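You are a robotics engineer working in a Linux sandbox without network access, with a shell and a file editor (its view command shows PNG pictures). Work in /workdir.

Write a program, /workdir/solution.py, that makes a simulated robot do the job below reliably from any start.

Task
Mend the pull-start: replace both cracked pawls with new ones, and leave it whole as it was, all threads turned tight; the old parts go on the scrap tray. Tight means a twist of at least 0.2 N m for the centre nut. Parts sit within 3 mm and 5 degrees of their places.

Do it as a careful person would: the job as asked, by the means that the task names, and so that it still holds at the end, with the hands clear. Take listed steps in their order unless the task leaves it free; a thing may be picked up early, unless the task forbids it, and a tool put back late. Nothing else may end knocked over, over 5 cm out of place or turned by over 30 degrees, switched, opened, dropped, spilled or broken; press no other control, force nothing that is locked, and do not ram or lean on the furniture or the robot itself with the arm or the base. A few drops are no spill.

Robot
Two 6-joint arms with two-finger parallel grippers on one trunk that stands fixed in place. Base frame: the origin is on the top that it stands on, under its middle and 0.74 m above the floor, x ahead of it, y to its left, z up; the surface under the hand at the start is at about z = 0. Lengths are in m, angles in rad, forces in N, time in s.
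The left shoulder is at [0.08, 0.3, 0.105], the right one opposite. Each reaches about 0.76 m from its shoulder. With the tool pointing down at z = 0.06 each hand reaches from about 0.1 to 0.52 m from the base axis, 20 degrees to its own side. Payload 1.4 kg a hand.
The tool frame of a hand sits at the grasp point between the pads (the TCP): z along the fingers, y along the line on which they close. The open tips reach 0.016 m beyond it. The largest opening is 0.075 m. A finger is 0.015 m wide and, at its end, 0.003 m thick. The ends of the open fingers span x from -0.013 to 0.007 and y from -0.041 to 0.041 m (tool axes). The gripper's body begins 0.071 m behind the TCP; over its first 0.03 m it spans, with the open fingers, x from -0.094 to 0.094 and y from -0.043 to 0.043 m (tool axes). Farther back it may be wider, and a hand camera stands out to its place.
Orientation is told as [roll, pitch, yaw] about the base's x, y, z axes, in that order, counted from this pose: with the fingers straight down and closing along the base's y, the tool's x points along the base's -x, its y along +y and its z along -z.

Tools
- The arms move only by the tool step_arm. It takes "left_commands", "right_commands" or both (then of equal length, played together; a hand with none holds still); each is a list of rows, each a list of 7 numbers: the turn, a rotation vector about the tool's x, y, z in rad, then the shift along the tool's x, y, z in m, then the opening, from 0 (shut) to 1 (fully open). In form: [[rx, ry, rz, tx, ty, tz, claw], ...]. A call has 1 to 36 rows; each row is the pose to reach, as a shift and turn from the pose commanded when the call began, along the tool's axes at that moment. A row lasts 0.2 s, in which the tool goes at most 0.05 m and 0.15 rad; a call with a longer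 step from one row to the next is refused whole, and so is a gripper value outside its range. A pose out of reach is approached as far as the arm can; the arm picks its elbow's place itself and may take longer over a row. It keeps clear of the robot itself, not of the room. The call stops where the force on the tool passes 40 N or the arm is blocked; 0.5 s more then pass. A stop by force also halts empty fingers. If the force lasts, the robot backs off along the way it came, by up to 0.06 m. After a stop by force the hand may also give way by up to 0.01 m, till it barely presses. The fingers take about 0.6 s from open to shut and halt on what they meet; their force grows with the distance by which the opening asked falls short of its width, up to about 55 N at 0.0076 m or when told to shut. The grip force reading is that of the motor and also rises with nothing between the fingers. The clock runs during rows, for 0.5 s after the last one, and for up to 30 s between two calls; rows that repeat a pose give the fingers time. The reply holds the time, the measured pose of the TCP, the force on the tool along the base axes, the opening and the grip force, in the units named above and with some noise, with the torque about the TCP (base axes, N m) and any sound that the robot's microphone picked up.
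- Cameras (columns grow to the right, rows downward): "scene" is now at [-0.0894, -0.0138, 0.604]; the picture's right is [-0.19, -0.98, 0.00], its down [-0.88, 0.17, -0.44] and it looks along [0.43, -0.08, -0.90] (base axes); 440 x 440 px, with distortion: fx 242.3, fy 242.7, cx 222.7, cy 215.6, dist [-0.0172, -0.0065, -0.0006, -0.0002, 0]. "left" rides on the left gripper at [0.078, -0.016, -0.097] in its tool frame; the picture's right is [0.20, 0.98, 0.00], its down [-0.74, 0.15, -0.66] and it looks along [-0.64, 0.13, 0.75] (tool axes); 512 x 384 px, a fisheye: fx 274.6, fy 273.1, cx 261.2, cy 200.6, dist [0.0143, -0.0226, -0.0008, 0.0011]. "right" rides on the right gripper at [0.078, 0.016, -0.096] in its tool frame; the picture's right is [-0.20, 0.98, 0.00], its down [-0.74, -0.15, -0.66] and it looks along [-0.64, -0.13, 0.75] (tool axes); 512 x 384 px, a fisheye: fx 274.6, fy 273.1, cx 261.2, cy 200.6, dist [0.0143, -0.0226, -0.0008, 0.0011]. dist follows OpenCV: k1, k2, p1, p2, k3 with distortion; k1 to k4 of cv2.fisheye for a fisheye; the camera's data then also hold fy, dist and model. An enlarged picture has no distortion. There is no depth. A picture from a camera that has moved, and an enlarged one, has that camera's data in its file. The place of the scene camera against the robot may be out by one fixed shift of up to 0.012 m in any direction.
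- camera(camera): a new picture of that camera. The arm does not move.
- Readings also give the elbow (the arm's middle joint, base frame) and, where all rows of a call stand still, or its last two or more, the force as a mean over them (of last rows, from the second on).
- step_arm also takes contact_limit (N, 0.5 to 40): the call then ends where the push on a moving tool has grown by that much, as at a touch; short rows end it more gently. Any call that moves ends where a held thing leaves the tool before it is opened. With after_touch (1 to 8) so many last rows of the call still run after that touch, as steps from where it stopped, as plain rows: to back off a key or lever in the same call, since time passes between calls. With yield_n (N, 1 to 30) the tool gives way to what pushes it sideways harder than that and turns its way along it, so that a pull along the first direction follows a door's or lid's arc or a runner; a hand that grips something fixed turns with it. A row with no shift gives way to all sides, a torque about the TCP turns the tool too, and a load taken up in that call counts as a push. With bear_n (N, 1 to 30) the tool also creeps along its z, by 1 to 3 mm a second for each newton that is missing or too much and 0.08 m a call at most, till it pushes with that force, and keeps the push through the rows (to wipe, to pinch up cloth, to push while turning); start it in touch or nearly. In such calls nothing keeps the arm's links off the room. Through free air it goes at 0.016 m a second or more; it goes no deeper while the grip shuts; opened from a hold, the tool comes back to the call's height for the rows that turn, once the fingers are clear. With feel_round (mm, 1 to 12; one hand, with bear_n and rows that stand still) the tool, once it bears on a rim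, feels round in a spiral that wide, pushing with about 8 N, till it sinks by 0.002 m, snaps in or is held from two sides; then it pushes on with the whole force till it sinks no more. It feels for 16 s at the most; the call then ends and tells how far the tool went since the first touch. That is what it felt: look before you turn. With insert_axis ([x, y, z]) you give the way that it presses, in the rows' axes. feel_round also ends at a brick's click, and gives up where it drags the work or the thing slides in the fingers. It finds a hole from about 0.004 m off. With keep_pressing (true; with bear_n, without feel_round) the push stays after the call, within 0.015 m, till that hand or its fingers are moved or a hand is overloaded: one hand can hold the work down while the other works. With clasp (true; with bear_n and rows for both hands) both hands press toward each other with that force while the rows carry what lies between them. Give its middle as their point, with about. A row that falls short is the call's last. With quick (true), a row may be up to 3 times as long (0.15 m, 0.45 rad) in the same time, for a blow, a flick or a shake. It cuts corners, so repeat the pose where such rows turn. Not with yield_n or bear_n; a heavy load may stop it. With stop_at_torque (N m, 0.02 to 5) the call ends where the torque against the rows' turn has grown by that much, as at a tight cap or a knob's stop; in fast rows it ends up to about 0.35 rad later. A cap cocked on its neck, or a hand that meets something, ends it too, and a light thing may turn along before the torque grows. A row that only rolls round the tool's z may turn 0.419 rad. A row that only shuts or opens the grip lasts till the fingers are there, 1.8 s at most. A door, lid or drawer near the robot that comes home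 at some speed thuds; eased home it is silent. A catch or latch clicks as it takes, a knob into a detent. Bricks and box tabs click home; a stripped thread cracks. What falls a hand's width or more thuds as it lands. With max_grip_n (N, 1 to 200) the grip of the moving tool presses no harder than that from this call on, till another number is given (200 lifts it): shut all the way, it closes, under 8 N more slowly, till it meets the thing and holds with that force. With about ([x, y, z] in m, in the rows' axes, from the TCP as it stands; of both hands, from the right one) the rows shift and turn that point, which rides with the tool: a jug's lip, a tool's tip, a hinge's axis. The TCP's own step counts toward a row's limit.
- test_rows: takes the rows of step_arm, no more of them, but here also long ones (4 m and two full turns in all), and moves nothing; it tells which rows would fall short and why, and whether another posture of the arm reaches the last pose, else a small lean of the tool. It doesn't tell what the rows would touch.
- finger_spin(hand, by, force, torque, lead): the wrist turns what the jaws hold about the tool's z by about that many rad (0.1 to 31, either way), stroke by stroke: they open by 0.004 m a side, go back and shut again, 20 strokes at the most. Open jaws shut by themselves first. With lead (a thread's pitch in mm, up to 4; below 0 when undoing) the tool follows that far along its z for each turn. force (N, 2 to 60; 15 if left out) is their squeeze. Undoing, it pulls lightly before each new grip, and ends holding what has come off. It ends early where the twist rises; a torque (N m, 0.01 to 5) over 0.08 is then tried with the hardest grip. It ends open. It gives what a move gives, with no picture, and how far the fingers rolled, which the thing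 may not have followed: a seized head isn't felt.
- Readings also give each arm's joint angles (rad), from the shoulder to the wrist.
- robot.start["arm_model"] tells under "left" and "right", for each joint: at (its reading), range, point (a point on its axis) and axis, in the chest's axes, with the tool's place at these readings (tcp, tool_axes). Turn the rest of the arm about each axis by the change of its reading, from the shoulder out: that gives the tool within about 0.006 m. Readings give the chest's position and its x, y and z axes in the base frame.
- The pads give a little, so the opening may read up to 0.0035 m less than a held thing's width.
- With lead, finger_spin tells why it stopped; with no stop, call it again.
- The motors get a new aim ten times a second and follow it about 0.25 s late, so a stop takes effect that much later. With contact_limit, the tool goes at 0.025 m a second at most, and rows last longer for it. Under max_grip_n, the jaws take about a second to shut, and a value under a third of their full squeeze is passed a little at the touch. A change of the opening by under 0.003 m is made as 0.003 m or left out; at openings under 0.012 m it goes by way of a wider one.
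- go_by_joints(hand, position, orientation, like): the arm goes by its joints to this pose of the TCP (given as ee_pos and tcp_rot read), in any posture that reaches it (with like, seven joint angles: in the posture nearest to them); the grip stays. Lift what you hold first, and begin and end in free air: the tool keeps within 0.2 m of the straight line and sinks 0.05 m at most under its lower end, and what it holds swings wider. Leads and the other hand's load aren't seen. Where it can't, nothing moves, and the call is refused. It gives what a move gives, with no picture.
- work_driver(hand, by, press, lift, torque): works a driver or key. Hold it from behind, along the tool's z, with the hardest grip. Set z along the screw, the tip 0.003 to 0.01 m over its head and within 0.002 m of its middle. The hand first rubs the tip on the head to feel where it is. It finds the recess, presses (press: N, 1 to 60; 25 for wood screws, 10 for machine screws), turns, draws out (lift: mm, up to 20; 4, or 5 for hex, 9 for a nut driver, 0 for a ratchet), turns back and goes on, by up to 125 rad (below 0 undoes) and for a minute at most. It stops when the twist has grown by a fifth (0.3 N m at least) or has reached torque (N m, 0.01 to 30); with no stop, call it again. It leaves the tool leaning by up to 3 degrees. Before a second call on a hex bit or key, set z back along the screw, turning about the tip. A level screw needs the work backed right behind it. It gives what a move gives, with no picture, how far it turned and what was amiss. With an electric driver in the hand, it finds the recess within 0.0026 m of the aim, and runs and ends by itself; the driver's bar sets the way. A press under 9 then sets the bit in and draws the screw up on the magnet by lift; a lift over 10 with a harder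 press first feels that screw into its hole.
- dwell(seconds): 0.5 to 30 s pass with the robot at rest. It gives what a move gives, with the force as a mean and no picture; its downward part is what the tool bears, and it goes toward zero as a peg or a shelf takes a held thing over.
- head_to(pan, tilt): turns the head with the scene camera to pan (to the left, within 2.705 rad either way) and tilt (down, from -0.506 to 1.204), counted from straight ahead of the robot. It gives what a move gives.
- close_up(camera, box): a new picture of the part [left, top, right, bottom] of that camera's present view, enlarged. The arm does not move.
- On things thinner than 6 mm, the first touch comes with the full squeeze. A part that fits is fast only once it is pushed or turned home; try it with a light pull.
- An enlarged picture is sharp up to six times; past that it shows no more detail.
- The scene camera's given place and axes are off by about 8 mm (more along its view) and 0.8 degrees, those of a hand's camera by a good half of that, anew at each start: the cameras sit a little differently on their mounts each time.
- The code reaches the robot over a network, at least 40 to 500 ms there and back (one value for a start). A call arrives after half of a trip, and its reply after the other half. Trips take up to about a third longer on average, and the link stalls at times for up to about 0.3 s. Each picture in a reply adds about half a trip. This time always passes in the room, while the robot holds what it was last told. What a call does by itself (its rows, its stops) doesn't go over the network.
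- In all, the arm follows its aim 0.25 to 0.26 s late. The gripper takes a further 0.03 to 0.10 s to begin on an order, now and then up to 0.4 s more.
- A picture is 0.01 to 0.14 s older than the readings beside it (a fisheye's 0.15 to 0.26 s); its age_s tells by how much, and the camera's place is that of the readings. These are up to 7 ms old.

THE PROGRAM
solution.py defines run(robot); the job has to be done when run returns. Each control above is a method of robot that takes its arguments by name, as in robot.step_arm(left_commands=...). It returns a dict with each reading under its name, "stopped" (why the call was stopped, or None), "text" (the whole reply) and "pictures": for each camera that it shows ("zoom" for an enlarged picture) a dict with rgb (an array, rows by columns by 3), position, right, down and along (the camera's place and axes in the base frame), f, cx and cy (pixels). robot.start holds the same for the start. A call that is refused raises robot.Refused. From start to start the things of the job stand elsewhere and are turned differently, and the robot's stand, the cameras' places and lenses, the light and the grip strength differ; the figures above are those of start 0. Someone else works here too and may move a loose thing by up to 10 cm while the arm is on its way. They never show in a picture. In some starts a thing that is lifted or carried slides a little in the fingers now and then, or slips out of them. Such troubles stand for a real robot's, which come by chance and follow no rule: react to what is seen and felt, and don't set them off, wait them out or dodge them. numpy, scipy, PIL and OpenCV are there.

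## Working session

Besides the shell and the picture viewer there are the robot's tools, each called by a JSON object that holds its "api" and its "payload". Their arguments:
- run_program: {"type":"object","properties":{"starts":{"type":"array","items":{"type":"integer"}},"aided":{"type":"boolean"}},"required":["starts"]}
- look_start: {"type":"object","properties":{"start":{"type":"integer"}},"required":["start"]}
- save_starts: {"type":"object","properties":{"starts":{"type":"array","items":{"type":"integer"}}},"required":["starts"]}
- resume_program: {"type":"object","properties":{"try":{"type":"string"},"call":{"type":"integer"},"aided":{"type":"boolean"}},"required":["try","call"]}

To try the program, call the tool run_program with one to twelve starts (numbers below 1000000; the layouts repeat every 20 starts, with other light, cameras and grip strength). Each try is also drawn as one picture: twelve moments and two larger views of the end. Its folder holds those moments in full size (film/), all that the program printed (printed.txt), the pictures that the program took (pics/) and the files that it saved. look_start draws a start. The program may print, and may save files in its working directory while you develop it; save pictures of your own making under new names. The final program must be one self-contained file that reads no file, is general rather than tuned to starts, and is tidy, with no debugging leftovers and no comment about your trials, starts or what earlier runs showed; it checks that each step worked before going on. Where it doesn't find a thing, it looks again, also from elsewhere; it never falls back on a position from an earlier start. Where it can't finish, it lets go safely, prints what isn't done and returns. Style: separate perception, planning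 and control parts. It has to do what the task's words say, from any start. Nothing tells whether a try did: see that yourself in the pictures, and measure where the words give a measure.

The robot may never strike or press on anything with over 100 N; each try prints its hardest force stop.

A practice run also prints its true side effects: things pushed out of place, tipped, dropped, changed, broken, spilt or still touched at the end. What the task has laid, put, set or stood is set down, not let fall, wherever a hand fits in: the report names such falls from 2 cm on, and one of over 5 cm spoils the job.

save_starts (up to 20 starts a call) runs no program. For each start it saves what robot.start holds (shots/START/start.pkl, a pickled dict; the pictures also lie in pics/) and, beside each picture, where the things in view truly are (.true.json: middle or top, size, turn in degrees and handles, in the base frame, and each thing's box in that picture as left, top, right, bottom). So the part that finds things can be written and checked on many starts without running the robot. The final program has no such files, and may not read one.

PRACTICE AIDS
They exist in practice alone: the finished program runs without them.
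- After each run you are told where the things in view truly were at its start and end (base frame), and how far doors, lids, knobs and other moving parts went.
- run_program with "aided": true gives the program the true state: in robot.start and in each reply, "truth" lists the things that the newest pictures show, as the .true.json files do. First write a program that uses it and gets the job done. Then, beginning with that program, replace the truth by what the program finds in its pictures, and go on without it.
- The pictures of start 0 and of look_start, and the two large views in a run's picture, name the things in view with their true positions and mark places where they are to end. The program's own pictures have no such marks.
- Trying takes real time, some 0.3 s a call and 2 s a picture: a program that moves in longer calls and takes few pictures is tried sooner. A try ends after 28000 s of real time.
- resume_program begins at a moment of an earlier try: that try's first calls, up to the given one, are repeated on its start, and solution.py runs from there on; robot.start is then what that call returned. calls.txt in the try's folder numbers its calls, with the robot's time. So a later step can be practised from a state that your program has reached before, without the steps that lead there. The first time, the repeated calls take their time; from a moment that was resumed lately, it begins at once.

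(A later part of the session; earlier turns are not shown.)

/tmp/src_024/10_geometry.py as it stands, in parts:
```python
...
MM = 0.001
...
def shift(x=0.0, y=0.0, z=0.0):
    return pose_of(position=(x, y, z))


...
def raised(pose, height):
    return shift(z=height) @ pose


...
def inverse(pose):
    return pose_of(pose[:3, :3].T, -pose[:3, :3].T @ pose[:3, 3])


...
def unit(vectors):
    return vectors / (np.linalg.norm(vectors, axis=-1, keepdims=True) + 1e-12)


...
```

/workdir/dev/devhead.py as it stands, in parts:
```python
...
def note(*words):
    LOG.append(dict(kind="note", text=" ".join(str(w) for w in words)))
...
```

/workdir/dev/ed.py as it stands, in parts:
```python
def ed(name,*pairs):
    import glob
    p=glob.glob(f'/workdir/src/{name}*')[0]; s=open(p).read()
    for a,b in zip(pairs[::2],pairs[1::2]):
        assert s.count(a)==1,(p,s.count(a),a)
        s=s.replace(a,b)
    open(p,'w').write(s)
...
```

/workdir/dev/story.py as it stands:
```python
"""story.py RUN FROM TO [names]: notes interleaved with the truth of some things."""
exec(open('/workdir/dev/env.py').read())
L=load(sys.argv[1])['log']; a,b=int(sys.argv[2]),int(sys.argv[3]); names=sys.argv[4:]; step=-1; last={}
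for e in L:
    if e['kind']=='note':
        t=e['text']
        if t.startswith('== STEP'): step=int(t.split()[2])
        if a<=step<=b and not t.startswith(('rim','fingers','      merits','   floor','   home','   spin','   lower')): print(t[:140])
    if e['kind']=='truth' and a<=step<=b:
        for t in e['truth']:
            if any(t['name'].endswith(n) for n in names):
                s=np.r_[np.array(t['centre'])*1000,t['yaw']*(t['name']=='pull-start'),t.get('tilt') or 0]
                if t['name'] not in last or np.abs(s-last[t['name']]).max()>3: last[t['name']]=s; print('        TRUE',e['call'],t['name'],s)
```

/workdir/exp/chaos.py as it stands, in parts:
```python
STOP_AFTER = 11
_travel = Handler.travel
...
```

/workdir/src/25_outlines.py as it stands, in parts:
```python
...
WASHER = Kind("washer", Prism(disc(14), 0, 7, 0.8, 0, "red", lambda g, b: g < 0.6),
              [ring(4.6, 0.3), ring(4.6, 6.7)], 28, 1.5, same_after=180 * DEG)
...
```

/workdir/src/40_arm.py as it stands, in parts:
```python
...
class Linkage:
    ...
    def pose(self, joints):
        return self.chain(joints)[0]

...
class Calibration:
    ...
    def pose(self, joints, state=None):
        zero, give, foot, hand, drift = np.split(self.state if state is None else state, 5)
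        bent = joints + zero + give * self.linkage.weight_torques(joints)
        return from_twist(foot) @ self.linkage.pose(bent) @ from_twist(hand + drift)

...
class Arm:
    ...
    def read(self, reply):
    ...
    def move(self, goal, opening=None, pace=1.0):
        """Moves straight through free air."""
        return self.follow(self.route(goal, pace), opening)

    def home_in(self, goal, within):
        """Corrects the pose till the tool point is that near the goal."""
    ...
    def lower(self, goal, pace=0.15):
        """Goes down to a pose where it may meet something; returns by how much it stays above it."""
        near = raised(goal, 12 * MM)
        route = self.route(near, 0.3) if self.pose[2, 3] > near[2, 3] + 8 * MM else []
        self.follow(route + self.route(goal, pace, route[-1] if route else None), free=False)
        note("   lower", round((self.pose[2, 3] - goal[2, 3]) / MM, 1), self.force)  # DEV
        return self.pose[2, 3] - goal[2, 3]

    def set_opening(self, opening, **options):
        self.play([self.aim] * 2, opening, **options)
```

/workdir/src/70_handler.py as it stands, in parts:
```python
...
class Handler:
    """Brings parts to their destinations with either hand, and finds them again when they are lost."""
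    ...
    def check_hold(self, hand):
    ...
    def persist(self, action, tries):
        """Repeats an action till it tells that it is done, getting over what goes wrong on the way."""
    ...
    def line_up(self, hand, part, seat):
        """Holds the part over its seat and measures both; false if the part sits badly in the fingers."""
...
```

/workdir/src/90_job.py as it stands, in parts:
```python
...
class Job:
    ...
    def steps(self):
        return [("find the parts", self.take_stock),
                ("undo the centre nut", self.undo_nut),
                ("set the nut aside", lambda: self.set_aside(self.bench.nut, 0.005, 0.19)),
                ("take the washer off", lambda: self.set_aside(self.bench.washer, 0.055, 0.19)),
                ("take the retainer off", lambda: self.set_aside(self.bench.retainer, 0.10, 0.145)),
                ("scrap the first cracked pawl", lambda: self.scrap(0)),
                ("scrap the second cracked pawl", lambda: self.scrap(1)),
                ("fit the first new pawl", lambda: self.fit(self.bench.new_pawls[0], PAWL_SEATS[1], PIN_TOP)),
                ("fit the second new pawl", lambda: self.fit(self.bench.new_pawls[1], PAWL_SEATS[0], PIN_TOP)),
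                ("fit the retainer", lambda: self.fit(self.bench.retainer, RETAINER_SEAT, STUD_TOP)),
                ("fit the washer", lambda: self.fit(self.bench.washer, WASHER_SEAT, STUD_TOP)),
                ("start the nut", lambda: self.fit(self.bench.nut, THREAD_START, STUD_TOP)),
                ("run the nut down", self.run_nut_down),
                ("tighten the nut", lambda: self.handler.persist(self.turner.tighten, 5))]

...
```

```bash
cd /workdir; python3 - <<'E'
exec(open('/workdir/dev/ed.py').read())
ed('90','self.handler.persist(self.turner.tighten, 5)','self.handler.persist(self.turner.tighten, 8)')
E
sed -i 's/^STOP_AFTER = 11/STOP_AFTER = 11/' exp/chaos.py; python3 dev/build.py exp/chaos.py; cat src/40_arm.py
```

```text
2482 lines


# ---------------------------------------------------------------------------------------------
# Control: the arms
# ---------------------------------------------------------------------------------------------

JOINTS = [0, 1, 3, 4, 5, 6]        # the third of the seven readings belongs to no joint


class Linkage:
    """An arm's geometry, as the robot's own readings have it."""

    def __init__(self, start, side):
        model, chest = start["arm_model"][side], np.array(start["chest position"])
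        self.rest = np.array(model["at"])[JOINTS]
        self.limits = np.array(model["range"])[JOINTS]
        self.points = np.array(model["point"])[JOINTS] + chest
        self.axes = unit(np.array(model["axis"])[JOINTS])
        self.tool = pose_of(square_up(np.array(model["tool_axes"]).T), np.array(model["tcp"]) + chest)

    def chain(self, joints):
        """The tool's pose, and a point on each joint's axis with that axis."""
        pose, points, axes = np.eye(4), np.empty((6, 3)), np.empty((6, 3))
        for n, (point, axis, angle) in enumerate(zip(self.points, self.axes, joints - self.rest)):
            points[n], axes[n] = carry(pose, point), pose[:3, :3] @ axis
            step = turn(axis * angle)
            step[:3, 3] = point - step[:3, :3] @ point
            pose = pose @ step
        return pose @ self.tool, points, axes

    def pose(self, joints):
        return self.chain(joints)[0]

    def jacobian(self, joints):
        pose, points, axes = self.chain(joints)
        return np.vstack([axes.T, np.cross(axes, pose[:3, 3] - points).T])

    def weight_torques(self, joints):
        """Roughly what the arm's own weight asks of each joint, in N m."""
        pose, points, axes = self.chain(joints)
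        middles = np.vstack([(points[1:4] + points[2:5]) / 2, points[5], carry(pose, (-0.03, 0, -0.1))])
        weights = np.outer([1.4, 1.0, 0.45, 0.4, 0.8], -9.81 * UP)
        return np.array([np.cross(middles[max(n - 1, 0):] - points[n], weights[max(n - 1, 0):]).sum(0)
                         @ axes[n] for n in range(6)])

    def solve(self, goal, joints, pose=None):
        """The joint angles near these that bring the tool to the goal, or None."""
        for _ in range(25):
            now = (pose or self.pose)(joints)
            miss = np.r_[to_twist(goal @ inverse(now))[:3], goal[:3, 3] - now[:3, 3]]
            if np.abs(miss).max() < 1e-5:
                return joints
            jacobian = self.jacobian(joints)
            step = np.linalg.solve(jacobian.T @ jacobian + 1e-6 * np.eye(6), jacobian.T @ miss)
            joints = joints + step / max(1.0, np.abs(step).max() / 0.5)
        return None

    def refine(self, joints, told):
        """The joint angles that agree best with their own coarse readings and the tool's."""
        now, weights = self.pose(joints), 1 / spread(0.06, 0.08)
        miss = np.r_[to_twist(told @ inverse(now))[:3], told[:3, 3] - now[:3, 3]]
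        system = np.vstack([weights[:, None] * self.jacobian(joints), np.eye(6) / (0.07 * DEG)])
        return joints + np.linalg.lstsq(system, np.r_[weights * miss, np.zeros(6)], rcond=None)[0]

    def margin(self, joints):
        return min((joints - self.limits[:, 0]).min(), (self.limits[:, 1] - joints).min())


class Calibration:
    """A Kalman filter for where the tool truly is, given the joints' readings.

    Its state: the joints' zero errors, their give under weight, the pose of the arm's foot, the
    pose of the hand on the wrist, and a small drift that only holds near the last sighting.
    """
    DRIFT = spread([0.12, 0.12, 0.25], 0.4)

    def __init__(self, linkage):
        self.linkage = linkage
        self.state = np.r_[np.zeros(6), np.array([0, 0.1, 0.15, 1.1, 0.8, 0]) * DEG, np.zeros(18)]
        self.cover = np.diag(np.r_[np.full(6, 1.8 * DEG), np.array([0.01, 0.1, 0.15, 0.4, 0.5, 0.01]) * DEG,
                                   spread([0.4, 0.4, 1.0], [10, 10, 3]), spread(0.4, 1.0), self.DRIFT] ** 2)

    def pose(self, joints, state=None):
        zero, give, foot, hand, drift = np.split(self.state if state is None else state, 5)
        bent = joints + zero + give * self.linkage.weight_torques(joints)
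        return from_twist(foot) @ self.linkage.pose(bent) @ from_twist(hand + drift)

    def _slopes(self, joints):
        back = inverse(self.pose(joints))
        return np.stack([to_twist(back @ self.pose(joints, self.state + nudge))
                         for nudge in np.eye(30) * 1e-6], -1) / 1e-6

    def doubt(self, joints):
        """The covariance of the tool's pose, in its own axes."""
        slopes = self._slopes(joints)
        return slopes @ self.cover @ slopes.T

    def moved(self, joint_travel):
        keep = 0.9 * np.exp(-joint_travel / 0.3)
        self.state[24:] *= keep
        self.cover[24:] *= keep
        self.cover[:, 24:] *= keep
        self.cover[24:, 24:] += (1 - keep ** 2) * np.diag(self.DRIFT ** 2)

    def sighted(self, joints, tool, cover):
        """Takes in a measured pose of the tool, with its covariance in the tool's axes."""
        slopes = self._slopes(joints)
        miss = to_twist(inverse(self.pose(joints)) @ tool)
        gain = self.cover @ slopes.T @ np.linalg.inv(slopes @ self.cover @ slopes.T + cover)
        self.state += gain @ miss
        self.cover = (np.eye(30) - gain @ slopes) @ self.cover


def twist_map(pose):
    """Turns a twist in the axes of a frame at this pose into the same motion in the outer axes."""
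    rotation = pose[:3, :3]
    return np.block([[rotation, np.zeros((3, 3))], [np.cross(pose[:3, 3], rotation.T).T, rotation]])


class Arm:
    """One arm: moves its tool to true poses, leading each joint by as much as its friction holds."""
    ROWS, ROW_SHIFT, ROW_TURN = 36, 30 * MM, 0.12
    STRETCHED = 0.3                # the elbow's angle at which the arm is all but straight
    CAMERA_ROOM = 78 * MM          # the robot keeps the hand's camera about this far from the upper arm
    STIFFNESS = np.array([70, 70, 70, 10, 10, 7.5])        # of the joints, in N m a radian

    def __init__(self, robot, side):
        self.robot, self.side = robot, side
        self.linkage = Linkage(robot.start, side)
        self.calibration = Calibration(self.linkage)
        self.joints = self.linkage.rest
        self.read(robot.start)
        self.aim = self.joints
        self.claw = 1.0
        self.lead = np.outer([-1, 1], [0.006, 0.007, 0.007, 0.007, 0.005, 0.008])
        self.told_mount = inverse(self.told) @ View(robot.start["pictures"][side]).told_pose
        self.mount = self.told_mount

    def read(self, reply):
        self.reply = reply
        self.told = (shift(*reply[self.side + "_ee_pos"])
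                     @ pose_of(Rotation.from_euler("xyz", reply[self.side + "_tcp_rot"]).as_matrix())
                     @ POINTING_DOWN)
        joints = self.linkage.refine(np.array(reply[self.side + "_joint angles"])[JOINTS], self.told)
        self.calibration.moved(np.abs(joints - self.joints).max())
        self.joints = joints
        self.opening = reply[self.side + "_grip_width"]
        self.force = np.array(reply[self.side + "_ft_force"])
        self.moment = np.array(reply[self.side + "_moment"])
        return reply

    @property
    def pose(self):
        return self.calibration.pose(self.joints)

    @property
    def neutral(self):
        return self.lead.mean(0)

    @property
    def squeezes(self):
        return self.claw * FULL_OPENING < self.opening - 1.5 * MM

    @property
    def foot(self):
        return shift(*self.linkage.points[0, :2])

    def bearing(self, pose):
        """The direction in which a pose lies from the arm's foot."""
        return np.arctan2(pose[1, 3] - self.foot[1, 3], pose[0, 3] - self.foot[0, 3])

    def roll(self, tool):
        """How far a downward tool is turned away from its bearing."""
        return wrap(yaw_of(tool @ POINTING_DOWN) - self.bearing(tool))

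    def solve(self, goal, near=None):
        """Joint angles for a true pose; the wrist is first turned the way that stays in its range."""
        if near is None:
            near = self.linkage.rest + np.r_[self.bearing(goal) * self.linkage.axes[0, 2], 0, 0, 0, 0,
                                             self.roll(goal) * self.linkage.axes[5, 2]]
        return self.linkage.solve(goal, near, self.calibration.pose)

    def margin(self, goal):
        """How far the joints stay from their limits at this pose, or the camera from the upper arm."""
        hopeful = apart(goal, self.foot) < 0.6 and abs(self.roll(goal)) < 135 * DEG
        joints = self.solve(goal) if hopeful else None
        if joints is None:
            return -1.0
        tool, (_, shoulder, elbow, *_), _ = self.linkage.chain(joints)
        gap = np.linalg.norm(np.linspace(shoulder, elbow, 20) - carry(tool, self.told_mount[:3, 3]), axis=1).min()
        return min(self.linkage.margin(joints), joints[2] - self.STRETCHED, 15 * (gap - self.CAMERA_ROOM))

    def within_limits(self, joints):
        return np.clip(joints, *(self.linkage.limits + [0.003, -0.003]).T)

    def in_short_steps(self, aims, longest):
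        """The aims within the joints' limits, with more between those that are too far apart for one row."""
        steps = [self.aim]
        for aim in map(self.within_limits, aims):
            last, count = steps[-1], 1
            while self.longest_step(np.linspace(last, aim, count + 1)) > longest:
                count += 1
            if count > 1: note("   split", count, len(steps))  # DEV
            steps.extend(np.linspace(last, aim, count + 1)[1:])
        return steps[1:]

    def play(self, aims, opening=None, **options):
        """Sends joint aims, a row each."""
        claw = self.claw if opening is None else opening / FULL_OPENING
        aims = self.in_short_steps(aims, 3.6 if options.get("quick") else 1.2)
        for first in range(0, len(aims), self.ROWS):
            back, part = inverse(self.linkage.pose(self.aim)), aims[first:first + self.ROWS]
            rows = [[float(value) for value in np.r_[to_twist(back @ self.linkage.pose(aim)), claw]] for aim in part]
            before = self.joints  # DEV
            wall = time.time()  # DEV
            try:
                self.read(self.robot.step_arm(**{self.side + "_commands": rows}, **options))
            except self.robot.Refused as refusal:
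                raise Hindered(f"a move of the {self.side} arm was refused ({refusal})") from refusal
            self.aim, self.claw = part[-1], claw
            record("play", wall=time.time() - wall, now=wall, side=self.side, before=before, aims=np.array(part), q=self.joints, F=self.force, M=self.moment, w=self.opening, lead=self.lead.copy(), t=self.reply["time_s"], stopped=self.reply["stopped"], text=self.reply["text"], pose=self.pose)  # DEV
            if self.reply["stopped"]:
                self.aim = self.joints
                return False
        return True

    def within_reach(self, goal):
        """The goal, drawn a little toward the arm's foot if it is too far out, and its joint angles."""
        inward = unit((self.foot - goal)[:3, 3] * [1, 1, 0])
        for pull in np.arange(0, 0.06, 0.004):
            nearer = shift(*pull * inward) @ goal
            joints = self.solve(nearer)
            if joints is not None and self.linkage.margin(joints) > -0.2:
                if pull: note("   drawn in", pull)  # DEV
                return nearer, joints
        raise Hindered(f"the {self.side} arm cannot reach a place")

    def route(self, goal, pace=1.0, since=None):
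        """Joint angles, a row apart, along the straight way to the goal."""
        since = self.joints if since is None else since
        start, (goal, end) = self.calibration.pose(since), self.within_reach(goal)
        length = np.linalg.norm(goal[:3, 3] - start[:3, 3])
        rows = int(max(length / self.ROW_SHIFT / pace, 1))
        while True:
            route = [since]
            for share in np.arange(1, rows + 1) / rows:
                near = since + share * (end - since)
                pose = self.calibration.pose(near)
                pose[:3, 3] = start[:3, 3] + share * (goal[:3, 3] - start[:3, 3])
                joints = self.solve(pose, near)
                route.append(near if joints is None else joints)
            excess = self.longest_step(route)
            if excess <= 1 or rows > 3 * self.ROWS:
                return route[1:]
            rows = int(rows * excess) + 1

    def longest_step(self, route):
        """The longest step along a route, as a share of what a row may take."""
        poses = [self.linkage.pose(self.within_limits(joints)) for joints in route]
        steps = np.array([to_twist(inverse(a) @ b) for a, b in zip(poses, poses[1:])])
        return max(np.linalg.norm(steps[:, :3], axis=1).max() / self.ROW_TURN,
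                   np.linalg.norm(steps[:, 3:], axis=1).max() / (1.3 * self.ROW_SHIFT))

    def led(self, route):
        """The aims that take the joints along a route in spite of their friction, and their last ways."""
        way, aims = np.zeros(6), []
        for step, joints in zip(np.diff([self.joints] + route, axis=0), route):
            way = np.where(np.abs(step) > 0.0004, np.sign(step), way)
            aims.append(joints + self.neutral + way * (self.lead[1] - self.neutral))
        return aims, way

    def pressing(self, force):
        """By how much the joints have to be led for the tool to press straight down with this force."""
        return -force * self.linkage.jacobian(self.joints)[5] / self.STIFFNESS

    def follow(self, route, opening=None, free=True):
        """Runs through the joint angles and comes to rest on the last, with the motors slack."""
        aims, way = self.led(route)
        aims += [aims[-1]] * 2 + [route[-1] + self.neutral]
        done = self.play(aims, opening)
        short = self.within_limits(route[-1]) - self.joints
        if done and free and np.abs(short).max() > 0.04:
            self.aim = self.joints + self.neutral
        elif done and free:
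            learnt = 0.6 * np.clip(short, -0.006, 0.006) * np.array([way < 0, way > 0])
            self.lead = np.clip(self.lead + learnt, [[-0.022], [-0.004]], [[0.004], [0.022]])
        return done

    def move(self, goal, opening=None, pace=1.0):
        """Moves straight through free air."""
        return self.follow(self.route(goal, pace), opening)

    def home_in(self, goal, within):
        """Corrects the pose till the tool point is that near the goal."""
        for _ in range(5):
            miss = to_twist(inverse(self.pose) @ goal)
            askew = np.linalg.norm(miss[:3]) > 0.8 * DEG
            if np.linalg.norm(miss[3:]) < within and not askew:
                break
            if askew or np.linalg.norm(miss[3:]) > 5 * MM:
                route = self.route(goal)
            else:
                step = np.linalg.solve(self.linkage.jacobian(self.joints)[3:, :3], goal[:3, 3] - self.pose[:3, 3])
                route = [self.joints + np.r_[step, 0, 0, 0]]
            if not self.follow(route):
                break
        note("   home", _, dm(to_twist(inverse(self.pose) @ goal)))  # DEV

    def lower(self, goal, pace=0.15):
        """Goes down to a pose where it may meet something; returns by how much it stays above it."""
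        near = raised(goal, 12 * MM)
        route = self.route(near, 0.3) if self.pose[2, 3] > near[2, 3] + 8 * MM else []
        self.follow(route + self.route(goal, pace, route[-1] if route else None), free=False)
        note("   lower", round((self.pose[2, 3] - goal[2, 3]) / MM, 1), self.force)  # DEV
        return self.pose[2, 3] - goal[2, 3]

    def set_opening(self, opening, **options):
        self.play([self.aim] * 2, opening, **options)
```

{"api": "run_program", "payload": {"starts": [303,321,324,328,330,333,335,338], "aided": true}}

```text
start 303: the program ran to its end; ended at 575 s after 341 calls; force stops 0; side effects: none; picture: runs/033_start303/film.png
truly, at the start (base frame, m): white pawl middle [0.308, -0.179, 0.017], turned -21.0 degrees; white pawl middle [0.211, -0.153, 0.017], turned 78.0 degrees; pawl retainer middle [0.315, 0.05, 0.059], turned -90.0 degrees; friction washer middle [0.315, 0.05, 0.068], turned -90.0 degrees; centre nut middle [0.315, 0.05, 0.079], turned -90.0 degrees; cracked pawl middle [0.286, 0.036, 0.047], turned -105.0 degrees; cracked pawl middle [0.344, 0.064, 0.047], turned 75.0 degrees; scrap tray middle [0.411, -0.147, 0.024], turned 95.0 degrees; blue t-shirt middle [0.376, -0.467, 0.05], its own corners (two of the hem, then the upper outer ends) [[0.419, -0.368, 0.006], [0.4, -0.4, 0.005], [0.336, -0.37, 0.034], [0.351, -0.37, 0.008]], the middle of its top edge [0.355, -0.525, 0.082], 12% lying open; washing basket middle [0.37, -0.47, 0.045], turned 0.0 degrees; pull-start middle [0.341, 0.05, 0.046], turned -90.0 degrees; pull-start job board middle [0.35, 0.05, 0.005], turned -90.0 degrees; pull-start leaflet middle [0.638, 0.019, 0.133], turned -90.0 degrees
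truly, at the end (base frame, m): white pawl middle [0.343, 0.065, 0.047], turned 75.0 degrees; white pawl middle [0.286, 0.037, 0.047], turned -105.0 degrees; pawl retainer middle [0.314, 0.051, 0.059], turned -88.0 degrees; friction washer middle [0.315, 0.051, 0.068], turned -88.0 degrees; centre nut middle [0.314, 0.051, 0.086], turned -25.0 degrees; cracked pawl middle [0.413, -0.17, 0.021], turned -174.0 degrees; cracked pawl middle [0.408, -0.122, 0.021], turned 95.0 degrees; scrap tray middle [0.411, -0.147, 0.024], turned 95.0 degrees; blue t-shirt middle [0.376, -0.467, 0.05], its own corners (two of the hem, then the upper outer ends) [[0.419, -0.368, 0.006], [0.4, -0.4, 0.005], [0.336, -0.37, 0.034], [0.351, -0.37, 0.008]], the middle of its top edge [0.355, -0.525, 0.082], 12% lying open; washing basket middle [0.37, -0.47, 0.045], turned 0.0 degrees; pull-start middle [0.34, 0.051, 0.046], turned -90.0 degrees; pull-start job board middle [0.35, 0.05, 0.005], turned -90.0 degrees; pull-start leaflet middle [0.638, 0.019, 0.133], turned -90.0 degrees
The new pawl slipped out of the right hand.
The new pawl slipped out of the right hand.
The nut slipped out of the left hand.
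Both pawls are replaced and the nut is tight.

start 321: the program ran to its end; ended at 772 s after 434 calls; force stops 0; side effects: none; picture: runs/033_start321/film.png
truly, at the start (base frame, m): white pawl middle [0.191, -0.127, 0.017], turned 5.0 degrees; white pawl middle [0.272, -0.137, 0.017], turned -106.0 degrees; pawl retainer middle [0.265, 0.1, 0.059], turned -90.0 degrees; friction washer middle [0.265, 0.1, 0.068], turned -90.0 degrees; centre nut middle [0.265, 0.1, 0.079], turned -90.0 degrees; cracked pawl middle [0.236, 0.086, 0.047], turned -105.0 degrees; cracked pawl middle [0.294, 0.114, 0.047], turned 75.0 degrees; scrap tray middle [0.383, -0.112, 0.024], turned 178.0 degrees; blue t-shirt middle [0.326, -0.417, 0.05], its own corners (two of the hem, then the upper outer ends) [[0.369, -0.318, 0.006], [0.35, -0.35, 0.005], [0.286, -0.32, 0.034], [0.301, -0.32, 0.008]], the middle of its top edge [0.305, -0.475, 0.082], 12% lying open; washing basket middle [0.32, -0.42, 0.045], turned 0.0 degrees; pull-start job board middle [0.3, 0.1, 0.005], turned -90.0 degrees; pull-start middle [0.291, 0.1, 0.046], turned -90.0 degrees; pull-start leaflet middle [0.586, 0.114, 0.133], turned -91.0 degrees
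truly, at the end (base frame, m): white pawl middle [0.229, 0.085, 0.047], turned -106.0 degrees; white pawl middle [0.287, 0.112, 0.047], turned 74.0 degrees; pawl retainer middle [0.258, 0.099, 0.059], turned -82.0 degrees; friction washer middle [0.258, 0.099, 0.068], turned -148.0 degrees; centre nut middle [0.258, 0.099, 0.086], turned -154.0 degrees; cracked pawl middle [0.357, -0.11, 0.021], turned -137.0 degrees; cracked pawl middle [0.406, -0.113, 0.021], turned 133.0 degrees; scrap tray middle [0.383, -0.112, 0.024], turned 178.0 degrees; blue t-shirt middle [0.326, -0.417, 0.05], its own corners (two of the hem, then the upper outer ends) [[0.369, -0.318, 0.006], [0.35, -0.35, 0.005], [0.286, -0.32, 0.034], [0.301, -0.32, 0.008]], the middle of its top edge [0.305, -0.475, 0.082], 12% lying open; washing basket middle [0.32, -0.42, 0.045], turned 0.0 degrees; pull-start middle [0.284, 0.099, 0.046], turned -91.0 degrees; pull-start job board middle [0.3, 0.1, 0.005], turned -90.0 degrees; pull-start leaflet middle [0.586, 0.114, 0.133], turned -91.0 degrees
The nut slipped out of the left hand.
The washer slipped out of the left hand.
The cracked pawl slipped out of the right hand.
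The cracked pawl slipped out of the left hand.
The new pawl slipped out of the right hand.
The new pawl slipped out of the left hand.
Both pawls are replaced and the nut is tight.

start 324: the program ran to its end; ended at 841 s after 465 calls; force stops 0; side effects: none; picture: runs/033_start324/film.png
truly, at the start (base frame, m): white pawl middle [0.184, -0.156, 0.012], turned -42.0 degrees; white pawl middle [0.25, -0.149, 0.017], turned 24.0 degrees; pawl retainer middle [0.315, 0.05, 0.059], turned -90.0 degrees; centre nut middle [0.315, 0.05, 0.079], turned -90.0 degrees; cracked pawl middle [0.286, 0.036, 0.047], turned -105.0 degrees; cracked pawl middle [0.344, 0.064, 0.047], turned 75.0 degrees; scrap tray middle [0.425, -0.155, 0.024], turned -90.0 degrees; blue t-shirt middle [0.376, -0.467, 0.05], its own corners (two of the hem, then the upper outer ends) [[0.419, -0.368, 0.006], [0.4, -0.4, 0.005], [0.336, -0.37, 0.034], [0.351, -0.37, 0.008]], the middle of its top edge [0.355, -0.525, 0.082], 12% lying open; washing basket middle [0.37, -0.47, 0.045], turned 0.0 degrees; pull-start middle [0.341, 0.05, 0.046], turned -90.0 degrees; pull-start job board middle [0.35, 0.05, 0.005], turned -90.0 degrees; pull-start leaflet middle [0.628, 0.088, 0.133], turned -92.0 degrees
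truly, at the end (base frame, m): white pawl middle [0.286, 0.037, 0.047], turned -105.0 degrees; white pawl middle [0.344, 0.065, 0.047], turned 74.0 degrees; pawl retainer middle [0.315, 0.051, 0.059], turned -75.0 degrees; friction washer middle [0.314, 0.051, 0.068], turned -81.0 degrees; centre nut middle [0.315, 0.051, 0.086], turned -143.0 degrees; cracked pawl middle [0.425, -0.179, 0.021], turned 180.0 degrees; cracked pawl middle [0.426, -0.128, 0.021], turned 45.0 degrees; scrap tray middle [0.425, -0.155, 0.024], turned -90.0 degrees; blue t-shirt middle [0.376, -0.467, 0.05], its own corners (two of the hem, then the upper outer ends) [[0.419, -0.368, 0.006], [0.4, -0.4, 0.005], [0.336, -0.37, 0.034], [0.351, -0.37, 0.008]], the middle of its top edge [0.355, -0.525, 0.082], 12% lying open; washing basket middle [0.37, -0.47, 0.045], turned 0.0 degrees; pull-start middle [0.341, 0.051, 0.046], turned -90.0 degrees; pull-start job board middle [0.35, 0.05, 0.005], turned -90.0 degrees; pull-start leaflet middle [0.628, 0.088, 0.133], turned -92.0 degrees
The nut slipped out of the left hand.
The retainer slipped out of the left hand.
The cracked pawl slipped out of the right hand.
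The new pawl slipped out of the right hand.
The nut slipped out of the left hand.
Both pawls are replaced and the nut is tight.

start 328: the program ran to its end; ended at 786 s after 415 calls; force stops 0; side effects: none; picture: runs/033_start328/film.png
truly, at the start (base frame, m): white pawl middle [0.148, -0.127, 0.017], turned -46.0 degrees; white pawl middle [0.238, -0.058, 0.017], turned 12.0 degrees; pawl retainer middle [0.265, 0.1, 0.059], turned -90.0 degrees; centre nut middle [0.265, 0.1, 0.079], turned -90.0 degrees; cracked pawl middle [0.236, 0.086, 0.047], turned -105.0 degrees; cracked pawl middle [0.294, 0.114, 0.047], turned 75.0 degrees; scrap tray middle [0.363, -0.094, 0.024], turned 142.0 degrees; blue t-shirt middle [0.326, -0.417, 0.05], its own corners (two of the hem, then the upper outer ends) [[0.369, -0.318, 0.006], [0.35, -0.35, 0.005], [0.286, -0.32, 0.034], [0.301, -0.32, 0.008]], the middle of its top edge [0.305, -0.475, 0.082], 12% lying open; washing basket middle [0.32, -0.42, 0.045], turned 0.0 degrees; pull-start job board middle [0.3, 0.1, 0.005], turned -90.0 degrees; pull-start middle [0.291, 0.1, 0.046], turned -90.0 degrees; pull-start leaflet middle [0.577, 0.066, 0.133], turned -90.0 degrees
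truly, at the end (base frame, m): white pawl middle [0.237, 0.086, 0.047], turned -104.0 degrees; white pawl middle [0.294, 0.114, 0.047], turned 75.0 degrees; pawl retainer middle [0.266, 0.1, 0.059], turned -47.0 degrees; friction washer middle [0.266, 0.1, 0.068], turned -36.0 degrees; centre nut middle [0.265, 0.1, 0.086], turned -116.0 degrees; cracked pawl middle [0.342, -0.079, 0.021], turned -38.0 degrees; cracked pawl middle [0.362, -0.063, 0.021], turned 132.0 degrees; scrap tray middle [0.363, -0.094, 0.024], turned 142.0 degrees; blue t-shirt middle [0.326, -0.417, 0.05], its own corners (two of the hem, then the upper outer ends) [[0.369, -0.318, 0.006], [0.35, -0.35, 0.005], [0.286, -0.32, 0.034], [0.301, -0.32, 0.008]], the middle of its top edge [0.305, -0.475, 0.082], 12% lying open; washing basket middle [0.32, -0.42, 0.045], turned 0.0 degrees; pull-start middle [0.291, 0.1, 0.046], turned -90.0 degrees; pull-start job board middle [0.3, 0.1, 0.005], turned -90.0 degrees; pull-start leaflet middle [0.577, 0.066, 0.133], turned -90.0 degrees
The nut slipped out of the left hand.
The nut slipped out of the left hand.
The washer slipped out of the left hand.
The retainer slipped out of the left hand.
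The cracked pawl slipped out of the left hand.
The new pawl slipped out of the left hand.
Both pawls are replaced and the nut is tight.

start 330: the program ran to its end; ended at 662 s after 424 calls; force stops 0; side effects: none; picture: runs/033_start330/film.png
truly, at the start (base frame, m): white pawl middle [0.219, -0.137, 0.017], turned -40.0 degrees; white pawl middle [0.274, -0.063, 0.017], turned -105.0 degrees; pawl retainer middle [0.265, 0.1, 0.059], turned -90.0 degrees; friction washer middle [0.265, 0.1, 0.068], turned -90.0 degrees; centre nut middle [0.265, 0.1, 0.079], turned -90.0 degrees; cracked pawl middle [0.236, 0.086, 0.047], turned -105.0 degrees; cracked pawl middle [0.294, 0.114, 0.047], turned 75.0 degrees; scrap tray middle [0.366, -0.099, 0.024], turned 103.0 degrees; blue t-shirt middle [0.326, -0.417, 0.05], its own corners (two of the hem, then the upper outer ends) [[0.369, -0.318, 0.006], [0.35, -0.35, 0.005], [0.286, -0.32, 0.034], [0.301, -0.32, 0.008]], the middle of its top edge [0.305, -0.475, 0.082], 12% lying open; washing basket middle [0.32, -0.42, 0.045], turned 0.0 degrees; pull-start job board middle [0.3, 0.1, 0.005], turned -90.0 degrees; pull-start middle [0.291, 0.1, 0.046], turned -90.0 degrees; pull-start leaflet middle [0.577, 0.037, 0.133], turned -91.0 degrees
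truly, at the end (base frame, m): white pawl middle [0.294, 0.115, 0.047], turned 75.0 degrees; white pawl middle [0.237, 0.088, 0.047], turned -104.0 degrees; pawl retainer middle [0.265, 0.101, 0.059], turned -30.0 degrees; friction washer middle [0.265, 0.102, 0.068], turned -61.0 degrees; centre nut middle [0.265, 0.102, 0.086], turned -33.0 degrees; cracked pawl middle [0.373, -0.125, 0.021], turned -167.0 degrees; cracked pawl middle [0.358, -0.077, 0.021], turned 58.0 degrees; scrap tray middle [0.366, -0.099, 0.024], turned 103.0 degrees; blue t-shirt middle [0.326, -0.417, 0.05], its own corners (two of the hem, then the upper outer ends) [[0.369, -0.318, 0.006], [0.35, -0.35, 0.005], [0.286, -0.32, 0.034], [0.301, -0.32, 0.008]], the middle of its top edge [0.305, -0.475, 0.082], 12% lying open; washing basket middle [0.32, -0.42, 0.045], turned 0.0 degrees; pull-start middle [0.291, 0.102, 0.046], turned -90.0 degrees; pull-start job board middle [0.3, 0.1, 0.005], turned -90.0 degrees; pull-start leaflet middle [0.577, 0.037, 0.133], turned -91.0 degrees
The nut slipped out of the left hand.
The washer slipped out of the left hand.
The cracked pawl slipped out of the left hand.
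The retainer slipped out of the left hand.
The nut slipped out of the left hand.
Both pawls are replaced and the nut is tight.

start 333: the program ran to its end; ended at 615 s after 375 calls; force stops 0; side effects: none; picture: runs/033_start333/film.png
truly, at the start (base frame, m): white pawl middle [0.171, -0.062, 0.017], turned -46.0 degrees; white pawl middle [0.25, -0.099, 0.017], turned -43.0 degrees; pawl retainer middle [0.265, 0.1, 0.059], turned -90.0 degrees; friction washer middle [0.265, 0.1, 0.068], turned -90.0 degrees; centre nut middle [0.265, 0.1, 0.079], turned -90.0 degrees; cracked pawl middle [0.236, 0.086, 0.047], turned -105.0 degrees; cracked pawl middle [0.294, 0.114, 0.047], turned 75.0 degrees; scrap tray middle [0.375, -0.105, 0.024], turned -90.0 degrees; blue t-shirt middle [0.326, -0.417, 0.05], its own corners (two of the hem, then the upper outer ends) [[0.369, -0.318, 0.006], [0.35, -0.35, 0.005], [0.286, -0.32, 0.034], [0.301, -0.32, 0.008]], the middle of its top edge [0.305, -0.475, 0.082], 12% lying open; washing basket middle [0.32, -0.42, 0.045], turned 0.0 degrees; pull-start job board middle [0.3, 0.1, 0.005], turned -90.0 degrees; pull-start middle [0.291, 0.1, 0.046], turned -90.0 degrees; pull-start leaflet middle [0.582, 0.059, 0.133], turned -92.0 degrees
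truly, at the end (base frame, m): white pawl middle [0.293, 0.114, 0.047], turned 75.0 degrees; white pawl middle [0.237, 0.087, 0.047], turned -104.0 degrees; pawl retainer middle [0.266, 0.1, 0.059], turned -89.0 degrees; friction washer middle [0.265, 0.1, 0.068], turned -57.0 degrees; centre nut middle [0.265, 0.1, 0.086], turned -20.0 degrees; cracked pawl middle [0.374, -0.081, 0.021], turned -135.0 degrees; cracked pawl middle [0.38, -0.132, 0.021], turned 135.0 degrees; scrap tray middle [0.375, -0.105, 0.024], turned -90.0 degrees; blue t-shirt middle [0.326, -0.417, 0.05], its own corners (two of the hem, then the upper outer ends) [[0.369, -0.318, 0.006], [0.35, -0.35, 0.005], [0.286, -0.32, 0.034], [0.301, -0.32, 0.008]], the middle of its top edge [0.305, -0.475, 0.082], 12% lying open; washing basket middle [0.32, -0.42, 0.045], turned 0.0 degrees; pull-start middle [0.291, 0.101, 0.046], turned -90.0 degrees; pull-start job board middle [0.3, 0.1, 0.005], turned -90.0 degrees; pull-start leaflet middle [0.582, 0.059, 0.133], turned -92.0 degrees
The washer slipped out of the left hand.
The cracked pawl slipped out of the right hand.
The new pawl slipped out of the left hand.
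The new pawl slipped out of the left hand.
The washer slipped out of the left hand.
Both pawls are replaced and the nut is tight.

start 335: the program ran to its end; ended at 654 s after 346 calls; force stops 0; side effects: none; picture: runs/033_start335/film.png
truly, at the start (base frame, m): white pawl middle [0.207, -0.126, 0.017], turned -168.0 degrees; white pawl middle [0.121, -0.033, 0.006], turned -63.0 degrees; pawl retainer middle [0.265, 0.1, 0.059], turned -90.0 degrees; centre nut middle [0.265, 0.1, 0.079], turned -90.0 degrees; cracked pawl middle [0.236, 0.086, 0.047], turned -105.0 degrees; cracked pawl middle [0.294, 0.114, 0.047], turned 75.0 degrees; scrap tray middle [0.325, -0.104, 0.024], turned 152.0 degrees; blue t-shirt middle [0.326, -0.417, 0.05], its own corners (two of the hem, then the upper outer ends) [[0.369, -0.318, 0.006], [0.35, -0.35, 0.005], [0.286, -0.32, 0.034], [0.301, -0.32, 0.008]], the middle of its top edge [0.305, -0.475, 0.082], 12% lying open; washing basket middle [0.32, -0.42, 0.045], turned 0.0 degrees; pull-start job board middle [0.3, 0.1, 0.005], turned -90.0 degrees; pull-start middle [0.291, 0.1, 0.046], turned -90.0 degrees; pull-start leaflet middle [0.576, 0.114, 0.133], turned -89.0 degrees
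truly, at the end (base frame, m): white pawl middle [0.293, 0.114, 0.047], turned 75.0 degrees; white pawl middle [0.236, 0.086, 0.047], turned -105.0 degrees; pawl retainer middle [0.265, 0.1, 0.059], turned -53.0 degrees; friction washer middle [0.265, 0.101, 0.068], turned -6.0 degrees; centre nut middle [0.265, 0.101, 0.086], turned 30.0 degrees; cracked pawl middle [0.302, -0.091, 0.021], turned -73.0 degrees; cracked pawl middle [0.346, -0.111, 0.021], turned 106.0 degrees; scrap tray middle [0.325, -0.104, 0.024], turned 153.0 degrees; blue t-shirt middle [0.326, -0.417, 0.05], its own corners (two of the hem, then the upper outer ends) [[0.369, -0.318, 0.006], [0.35, -0.35, 0.005], [0.286, -0.32, 0.034], [0.301, -0.32, 0.008]], the middle of its top edge [0.305, -0.475, 0.082], 12% lying open; washing basket middle [0.32, -0.42, 0.045], turned 0.0 degrees; pull-start middle [0.291, 0.101, 0.046], turned -90.0 degrees; pull-start job board middle [0.3, 0.1, 0.005], turned -90.0 degrees; pull-start leaflet middle [0.576, 0.114, 0.133], turned -89.0 degrees
The nut slipped out of the left hand.
The washer slipped out of the left hand.
The retainer slipped out of the left hand.
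The cracked pawl slipped out of the left hand.
The new pawl slipped out of the left hand.
The washer slipped out of the left hand.
Both pawls are replaced and the nut is tight.

start 338: the program ran to its end; ended at 837 s after 442 calls; force stops 0; side effects: none; picture: runs/033_start338/film.png
truly, at the start (base frame, m): white pawl middle [0.178, -0.033, 0.017], turned 178.0 degrees; white pawl middle [0.169, 0.004, 0.017], turned -160.0 degrees; pawl retainer middle [0.265, 0.15, 0.059], turned -90.0 degrees; friction washer middle [0.265, 0.15, 0.068], turned -90.0 degrees; centre nut middle [0.265, 0.15, 0.079], turned -90.0 degrees; cracked pawl middle [0.236, 0.136, 0.047], turned -105.0 degrees; cracked pawl middle [0.294, 0.164, 0.047], turned 75.0 degrees; scrap tray middle [0.335, -0.066, 0.024], turned -111.0 degrees; blue t-shirt middle [0.326, -0.367, 0.05], its own corners (two of the hem, then the upper outer ends) [[0.369, -0.268, 0.006], [0.35, -0.3, 0.005], [0.286, -0.27, 0.035], [0.301, -0.27, 0.008]], the middle of its top edge [0.304, -0.426, 0.082], 12% lying open; washing basket middle [0.32, -0.37, 0.045], turned 0.0 degrees; pull-start job board middle [0.3, 0.15, 0.005], turned -90.0 degrees; pull-start middle [0.291, 0.15, 0.046], turned -90.0 degrees; pull-start leaflet middle [0.58, 0.15, 0.133], turned -90.0 degrees
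truly, at the end (base frame, m): white pawl middle [0.235, 0.138, 0.047], turned -105.0 degrees; white pawl middle [0.293, 0.165, 0.047], turned 75.0 degrees; pawl retainer middle [0.264, 0.152, 0.059], turned -89.0 degrees; friction washer middle [0.264, 0.152, 0.068], turned -92.0 degrees; centre nut middle [0.264, 0.151, 0.086], turned -116.0 degrees; cracked pawl middle [0.358, -0.158, 0.021], turned -171.0 degrees; cracked pawl middle [0.345, -0.113, 0.021], turned 144.0 degrees; scrap tray middle [0.352, -0.135, 0.024], turned -81.0 degrees; blue t-shirt middle [0.326, -0.367, 0.05], its own corners (two of the hem, then the upper outer ends) [[0.369, -0.268, 0.006], [0.35, -0.3, 0.005], [0.286, -0.27, 0.034], [0.301, -0.27, 0.008]], the middle of its top edge [0.304, -0.426, 0.082], 12% lying open; washing basket middle [0.32, -0.37, 0.045], turned 0.0 degrees; pull-start middle [0.29, 0.151, 0.046], turned -90.0 degrees; pull-start job board middle [0.3, 0.15, 0.005], turned -90.0 degrees; pull-start leaflet middle [0.58, 0.15, 0.133], turned -90.0 degrees
The nut slipped out of the left hand.
The retainer slipped out of the left hand.
The cracked pawl slipped out of the left hand.
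The new pawl slipped out of the left hand.
The retainer slipped out of the left hand.
Both pawls are replaced and the nut is tight.
```

```bash
cd /workdir; python3 dev/story.py 033_start338 0 6 tray | grep -B3 -A3 "TRUE.*tray" | cut -c1-130 | head -30
cat > exp/ondisc.py <<'E'
SKIP = (4, 5, 6, 7, 8, 9)
STOP_AFTER = 11
_seat = Handler.seat
DONE = []
def seat(self, hand, part, seat):
    if part not in DONE:
        DONE.append(part); arm = hand.arm
        rng = np.random.default_rng(int(arm.robot.start["pictures"]["scene"]["rgb"].sum()) + len(DONE))
        self.line_up(hand, part, seat)
        way = arm.pose[:3, 0] * rng.choice([1, -1]) + 0.3 * arm.pose[:3, 1] * rng.normal()
        way = unit(way * [1, 1, 0]) * (0.0275 if part.kind is WASHER else 0.0295)
        tool = shift(*way) @ seat.pose @ inverse(part.local)
        arm.move(raised(tool, 0.025)); arm.home_in(raised(tool, 0.025), 0.5 * MM)
        arm.lower(raised(tool, 0.057 - seat.pose[2, 3]))
        arm.set_opening(part.width + 0.006); note("DROP", part.kind.name, way / MM); arm.move(raised(arm.pose, 0.04), pace=0.3); arm.set_opening(0)
        self.check_hold(hand)
    return _seat(self, hand, part, seat)
Handler.seat = seat
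E
python3 dev/build.py exp/ondisc.py
```

```text
== STEP 0 find the parts call 0 t 0 01:54:15
        TRUE 1 scrap tray [335. -66.  24.  -0.   0.]
scan scene scrap tray fit_resting [ -1.27  -0.7   68.46 331.92 -76.46  11.4 ] 0.73
scan scene new pawl fit_resting [   0.25   -0.01 -160.02  166.84   -6.72   11.16] 0.76
scan scene new pawl fit_resting [ -0.29   0.04 177.85 176.07 -44.39  11.14] 0.83
--
leg cracked pawl left 0.22 True [  0. -10.   0.] [-66.54 340.74 -54.13  13.4 ]
locate cracked pawl [-0.01 -0.13 -0.07 -0.92 -0.18  0.53] 0.81 0
grip cracked pawl 12.0 [-0.43  0.12  0.26  0.86  0.15 -0.47]
        TRUE 153 scrap tray [ 276. -122.   24.   -0.    0.]
DROP cracked pawl 4 [327.02 -30.38  53.15]
        TRUE 154 scrap tray [ 265. -131.   24.   -0.    0.]
LOST cracked pawl
survey [-0.13 -0.25 -0.52] False
scan scene cracked pawl fit_resting [   0.02   -0.08 -104.52  312.96   43.26   10.89] 0.9
--
grip cracked pawl 12.0 [ 0.18 -0.25 -0.37 -0.19 -0.55 -0.75]
locate scrap tray [  1.17   0.97 -90.04  11.05  18.24   0.18] 0.0 0
LOST scrap tray
        TRUE 186 scrap tray [ 274. -134.   39.   -0.   22.]
down cracked pawl 25.0 [-3.6 -1.5 16.8]
        TRUE 187 scrap tray [ 268. -135.   24.   -0.    0.]
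        TRUE 188 scrap tray [ 352. -135.   24.   -0.    0.]
down cracked pawl 28.1 [-0.8 -0.5 13. ]
down cracked pawl 26.8 [-0.4 -1.2 11.6]
down cracked pawl 2.7 [0.2 0.3 1.6]
2471 lines
```

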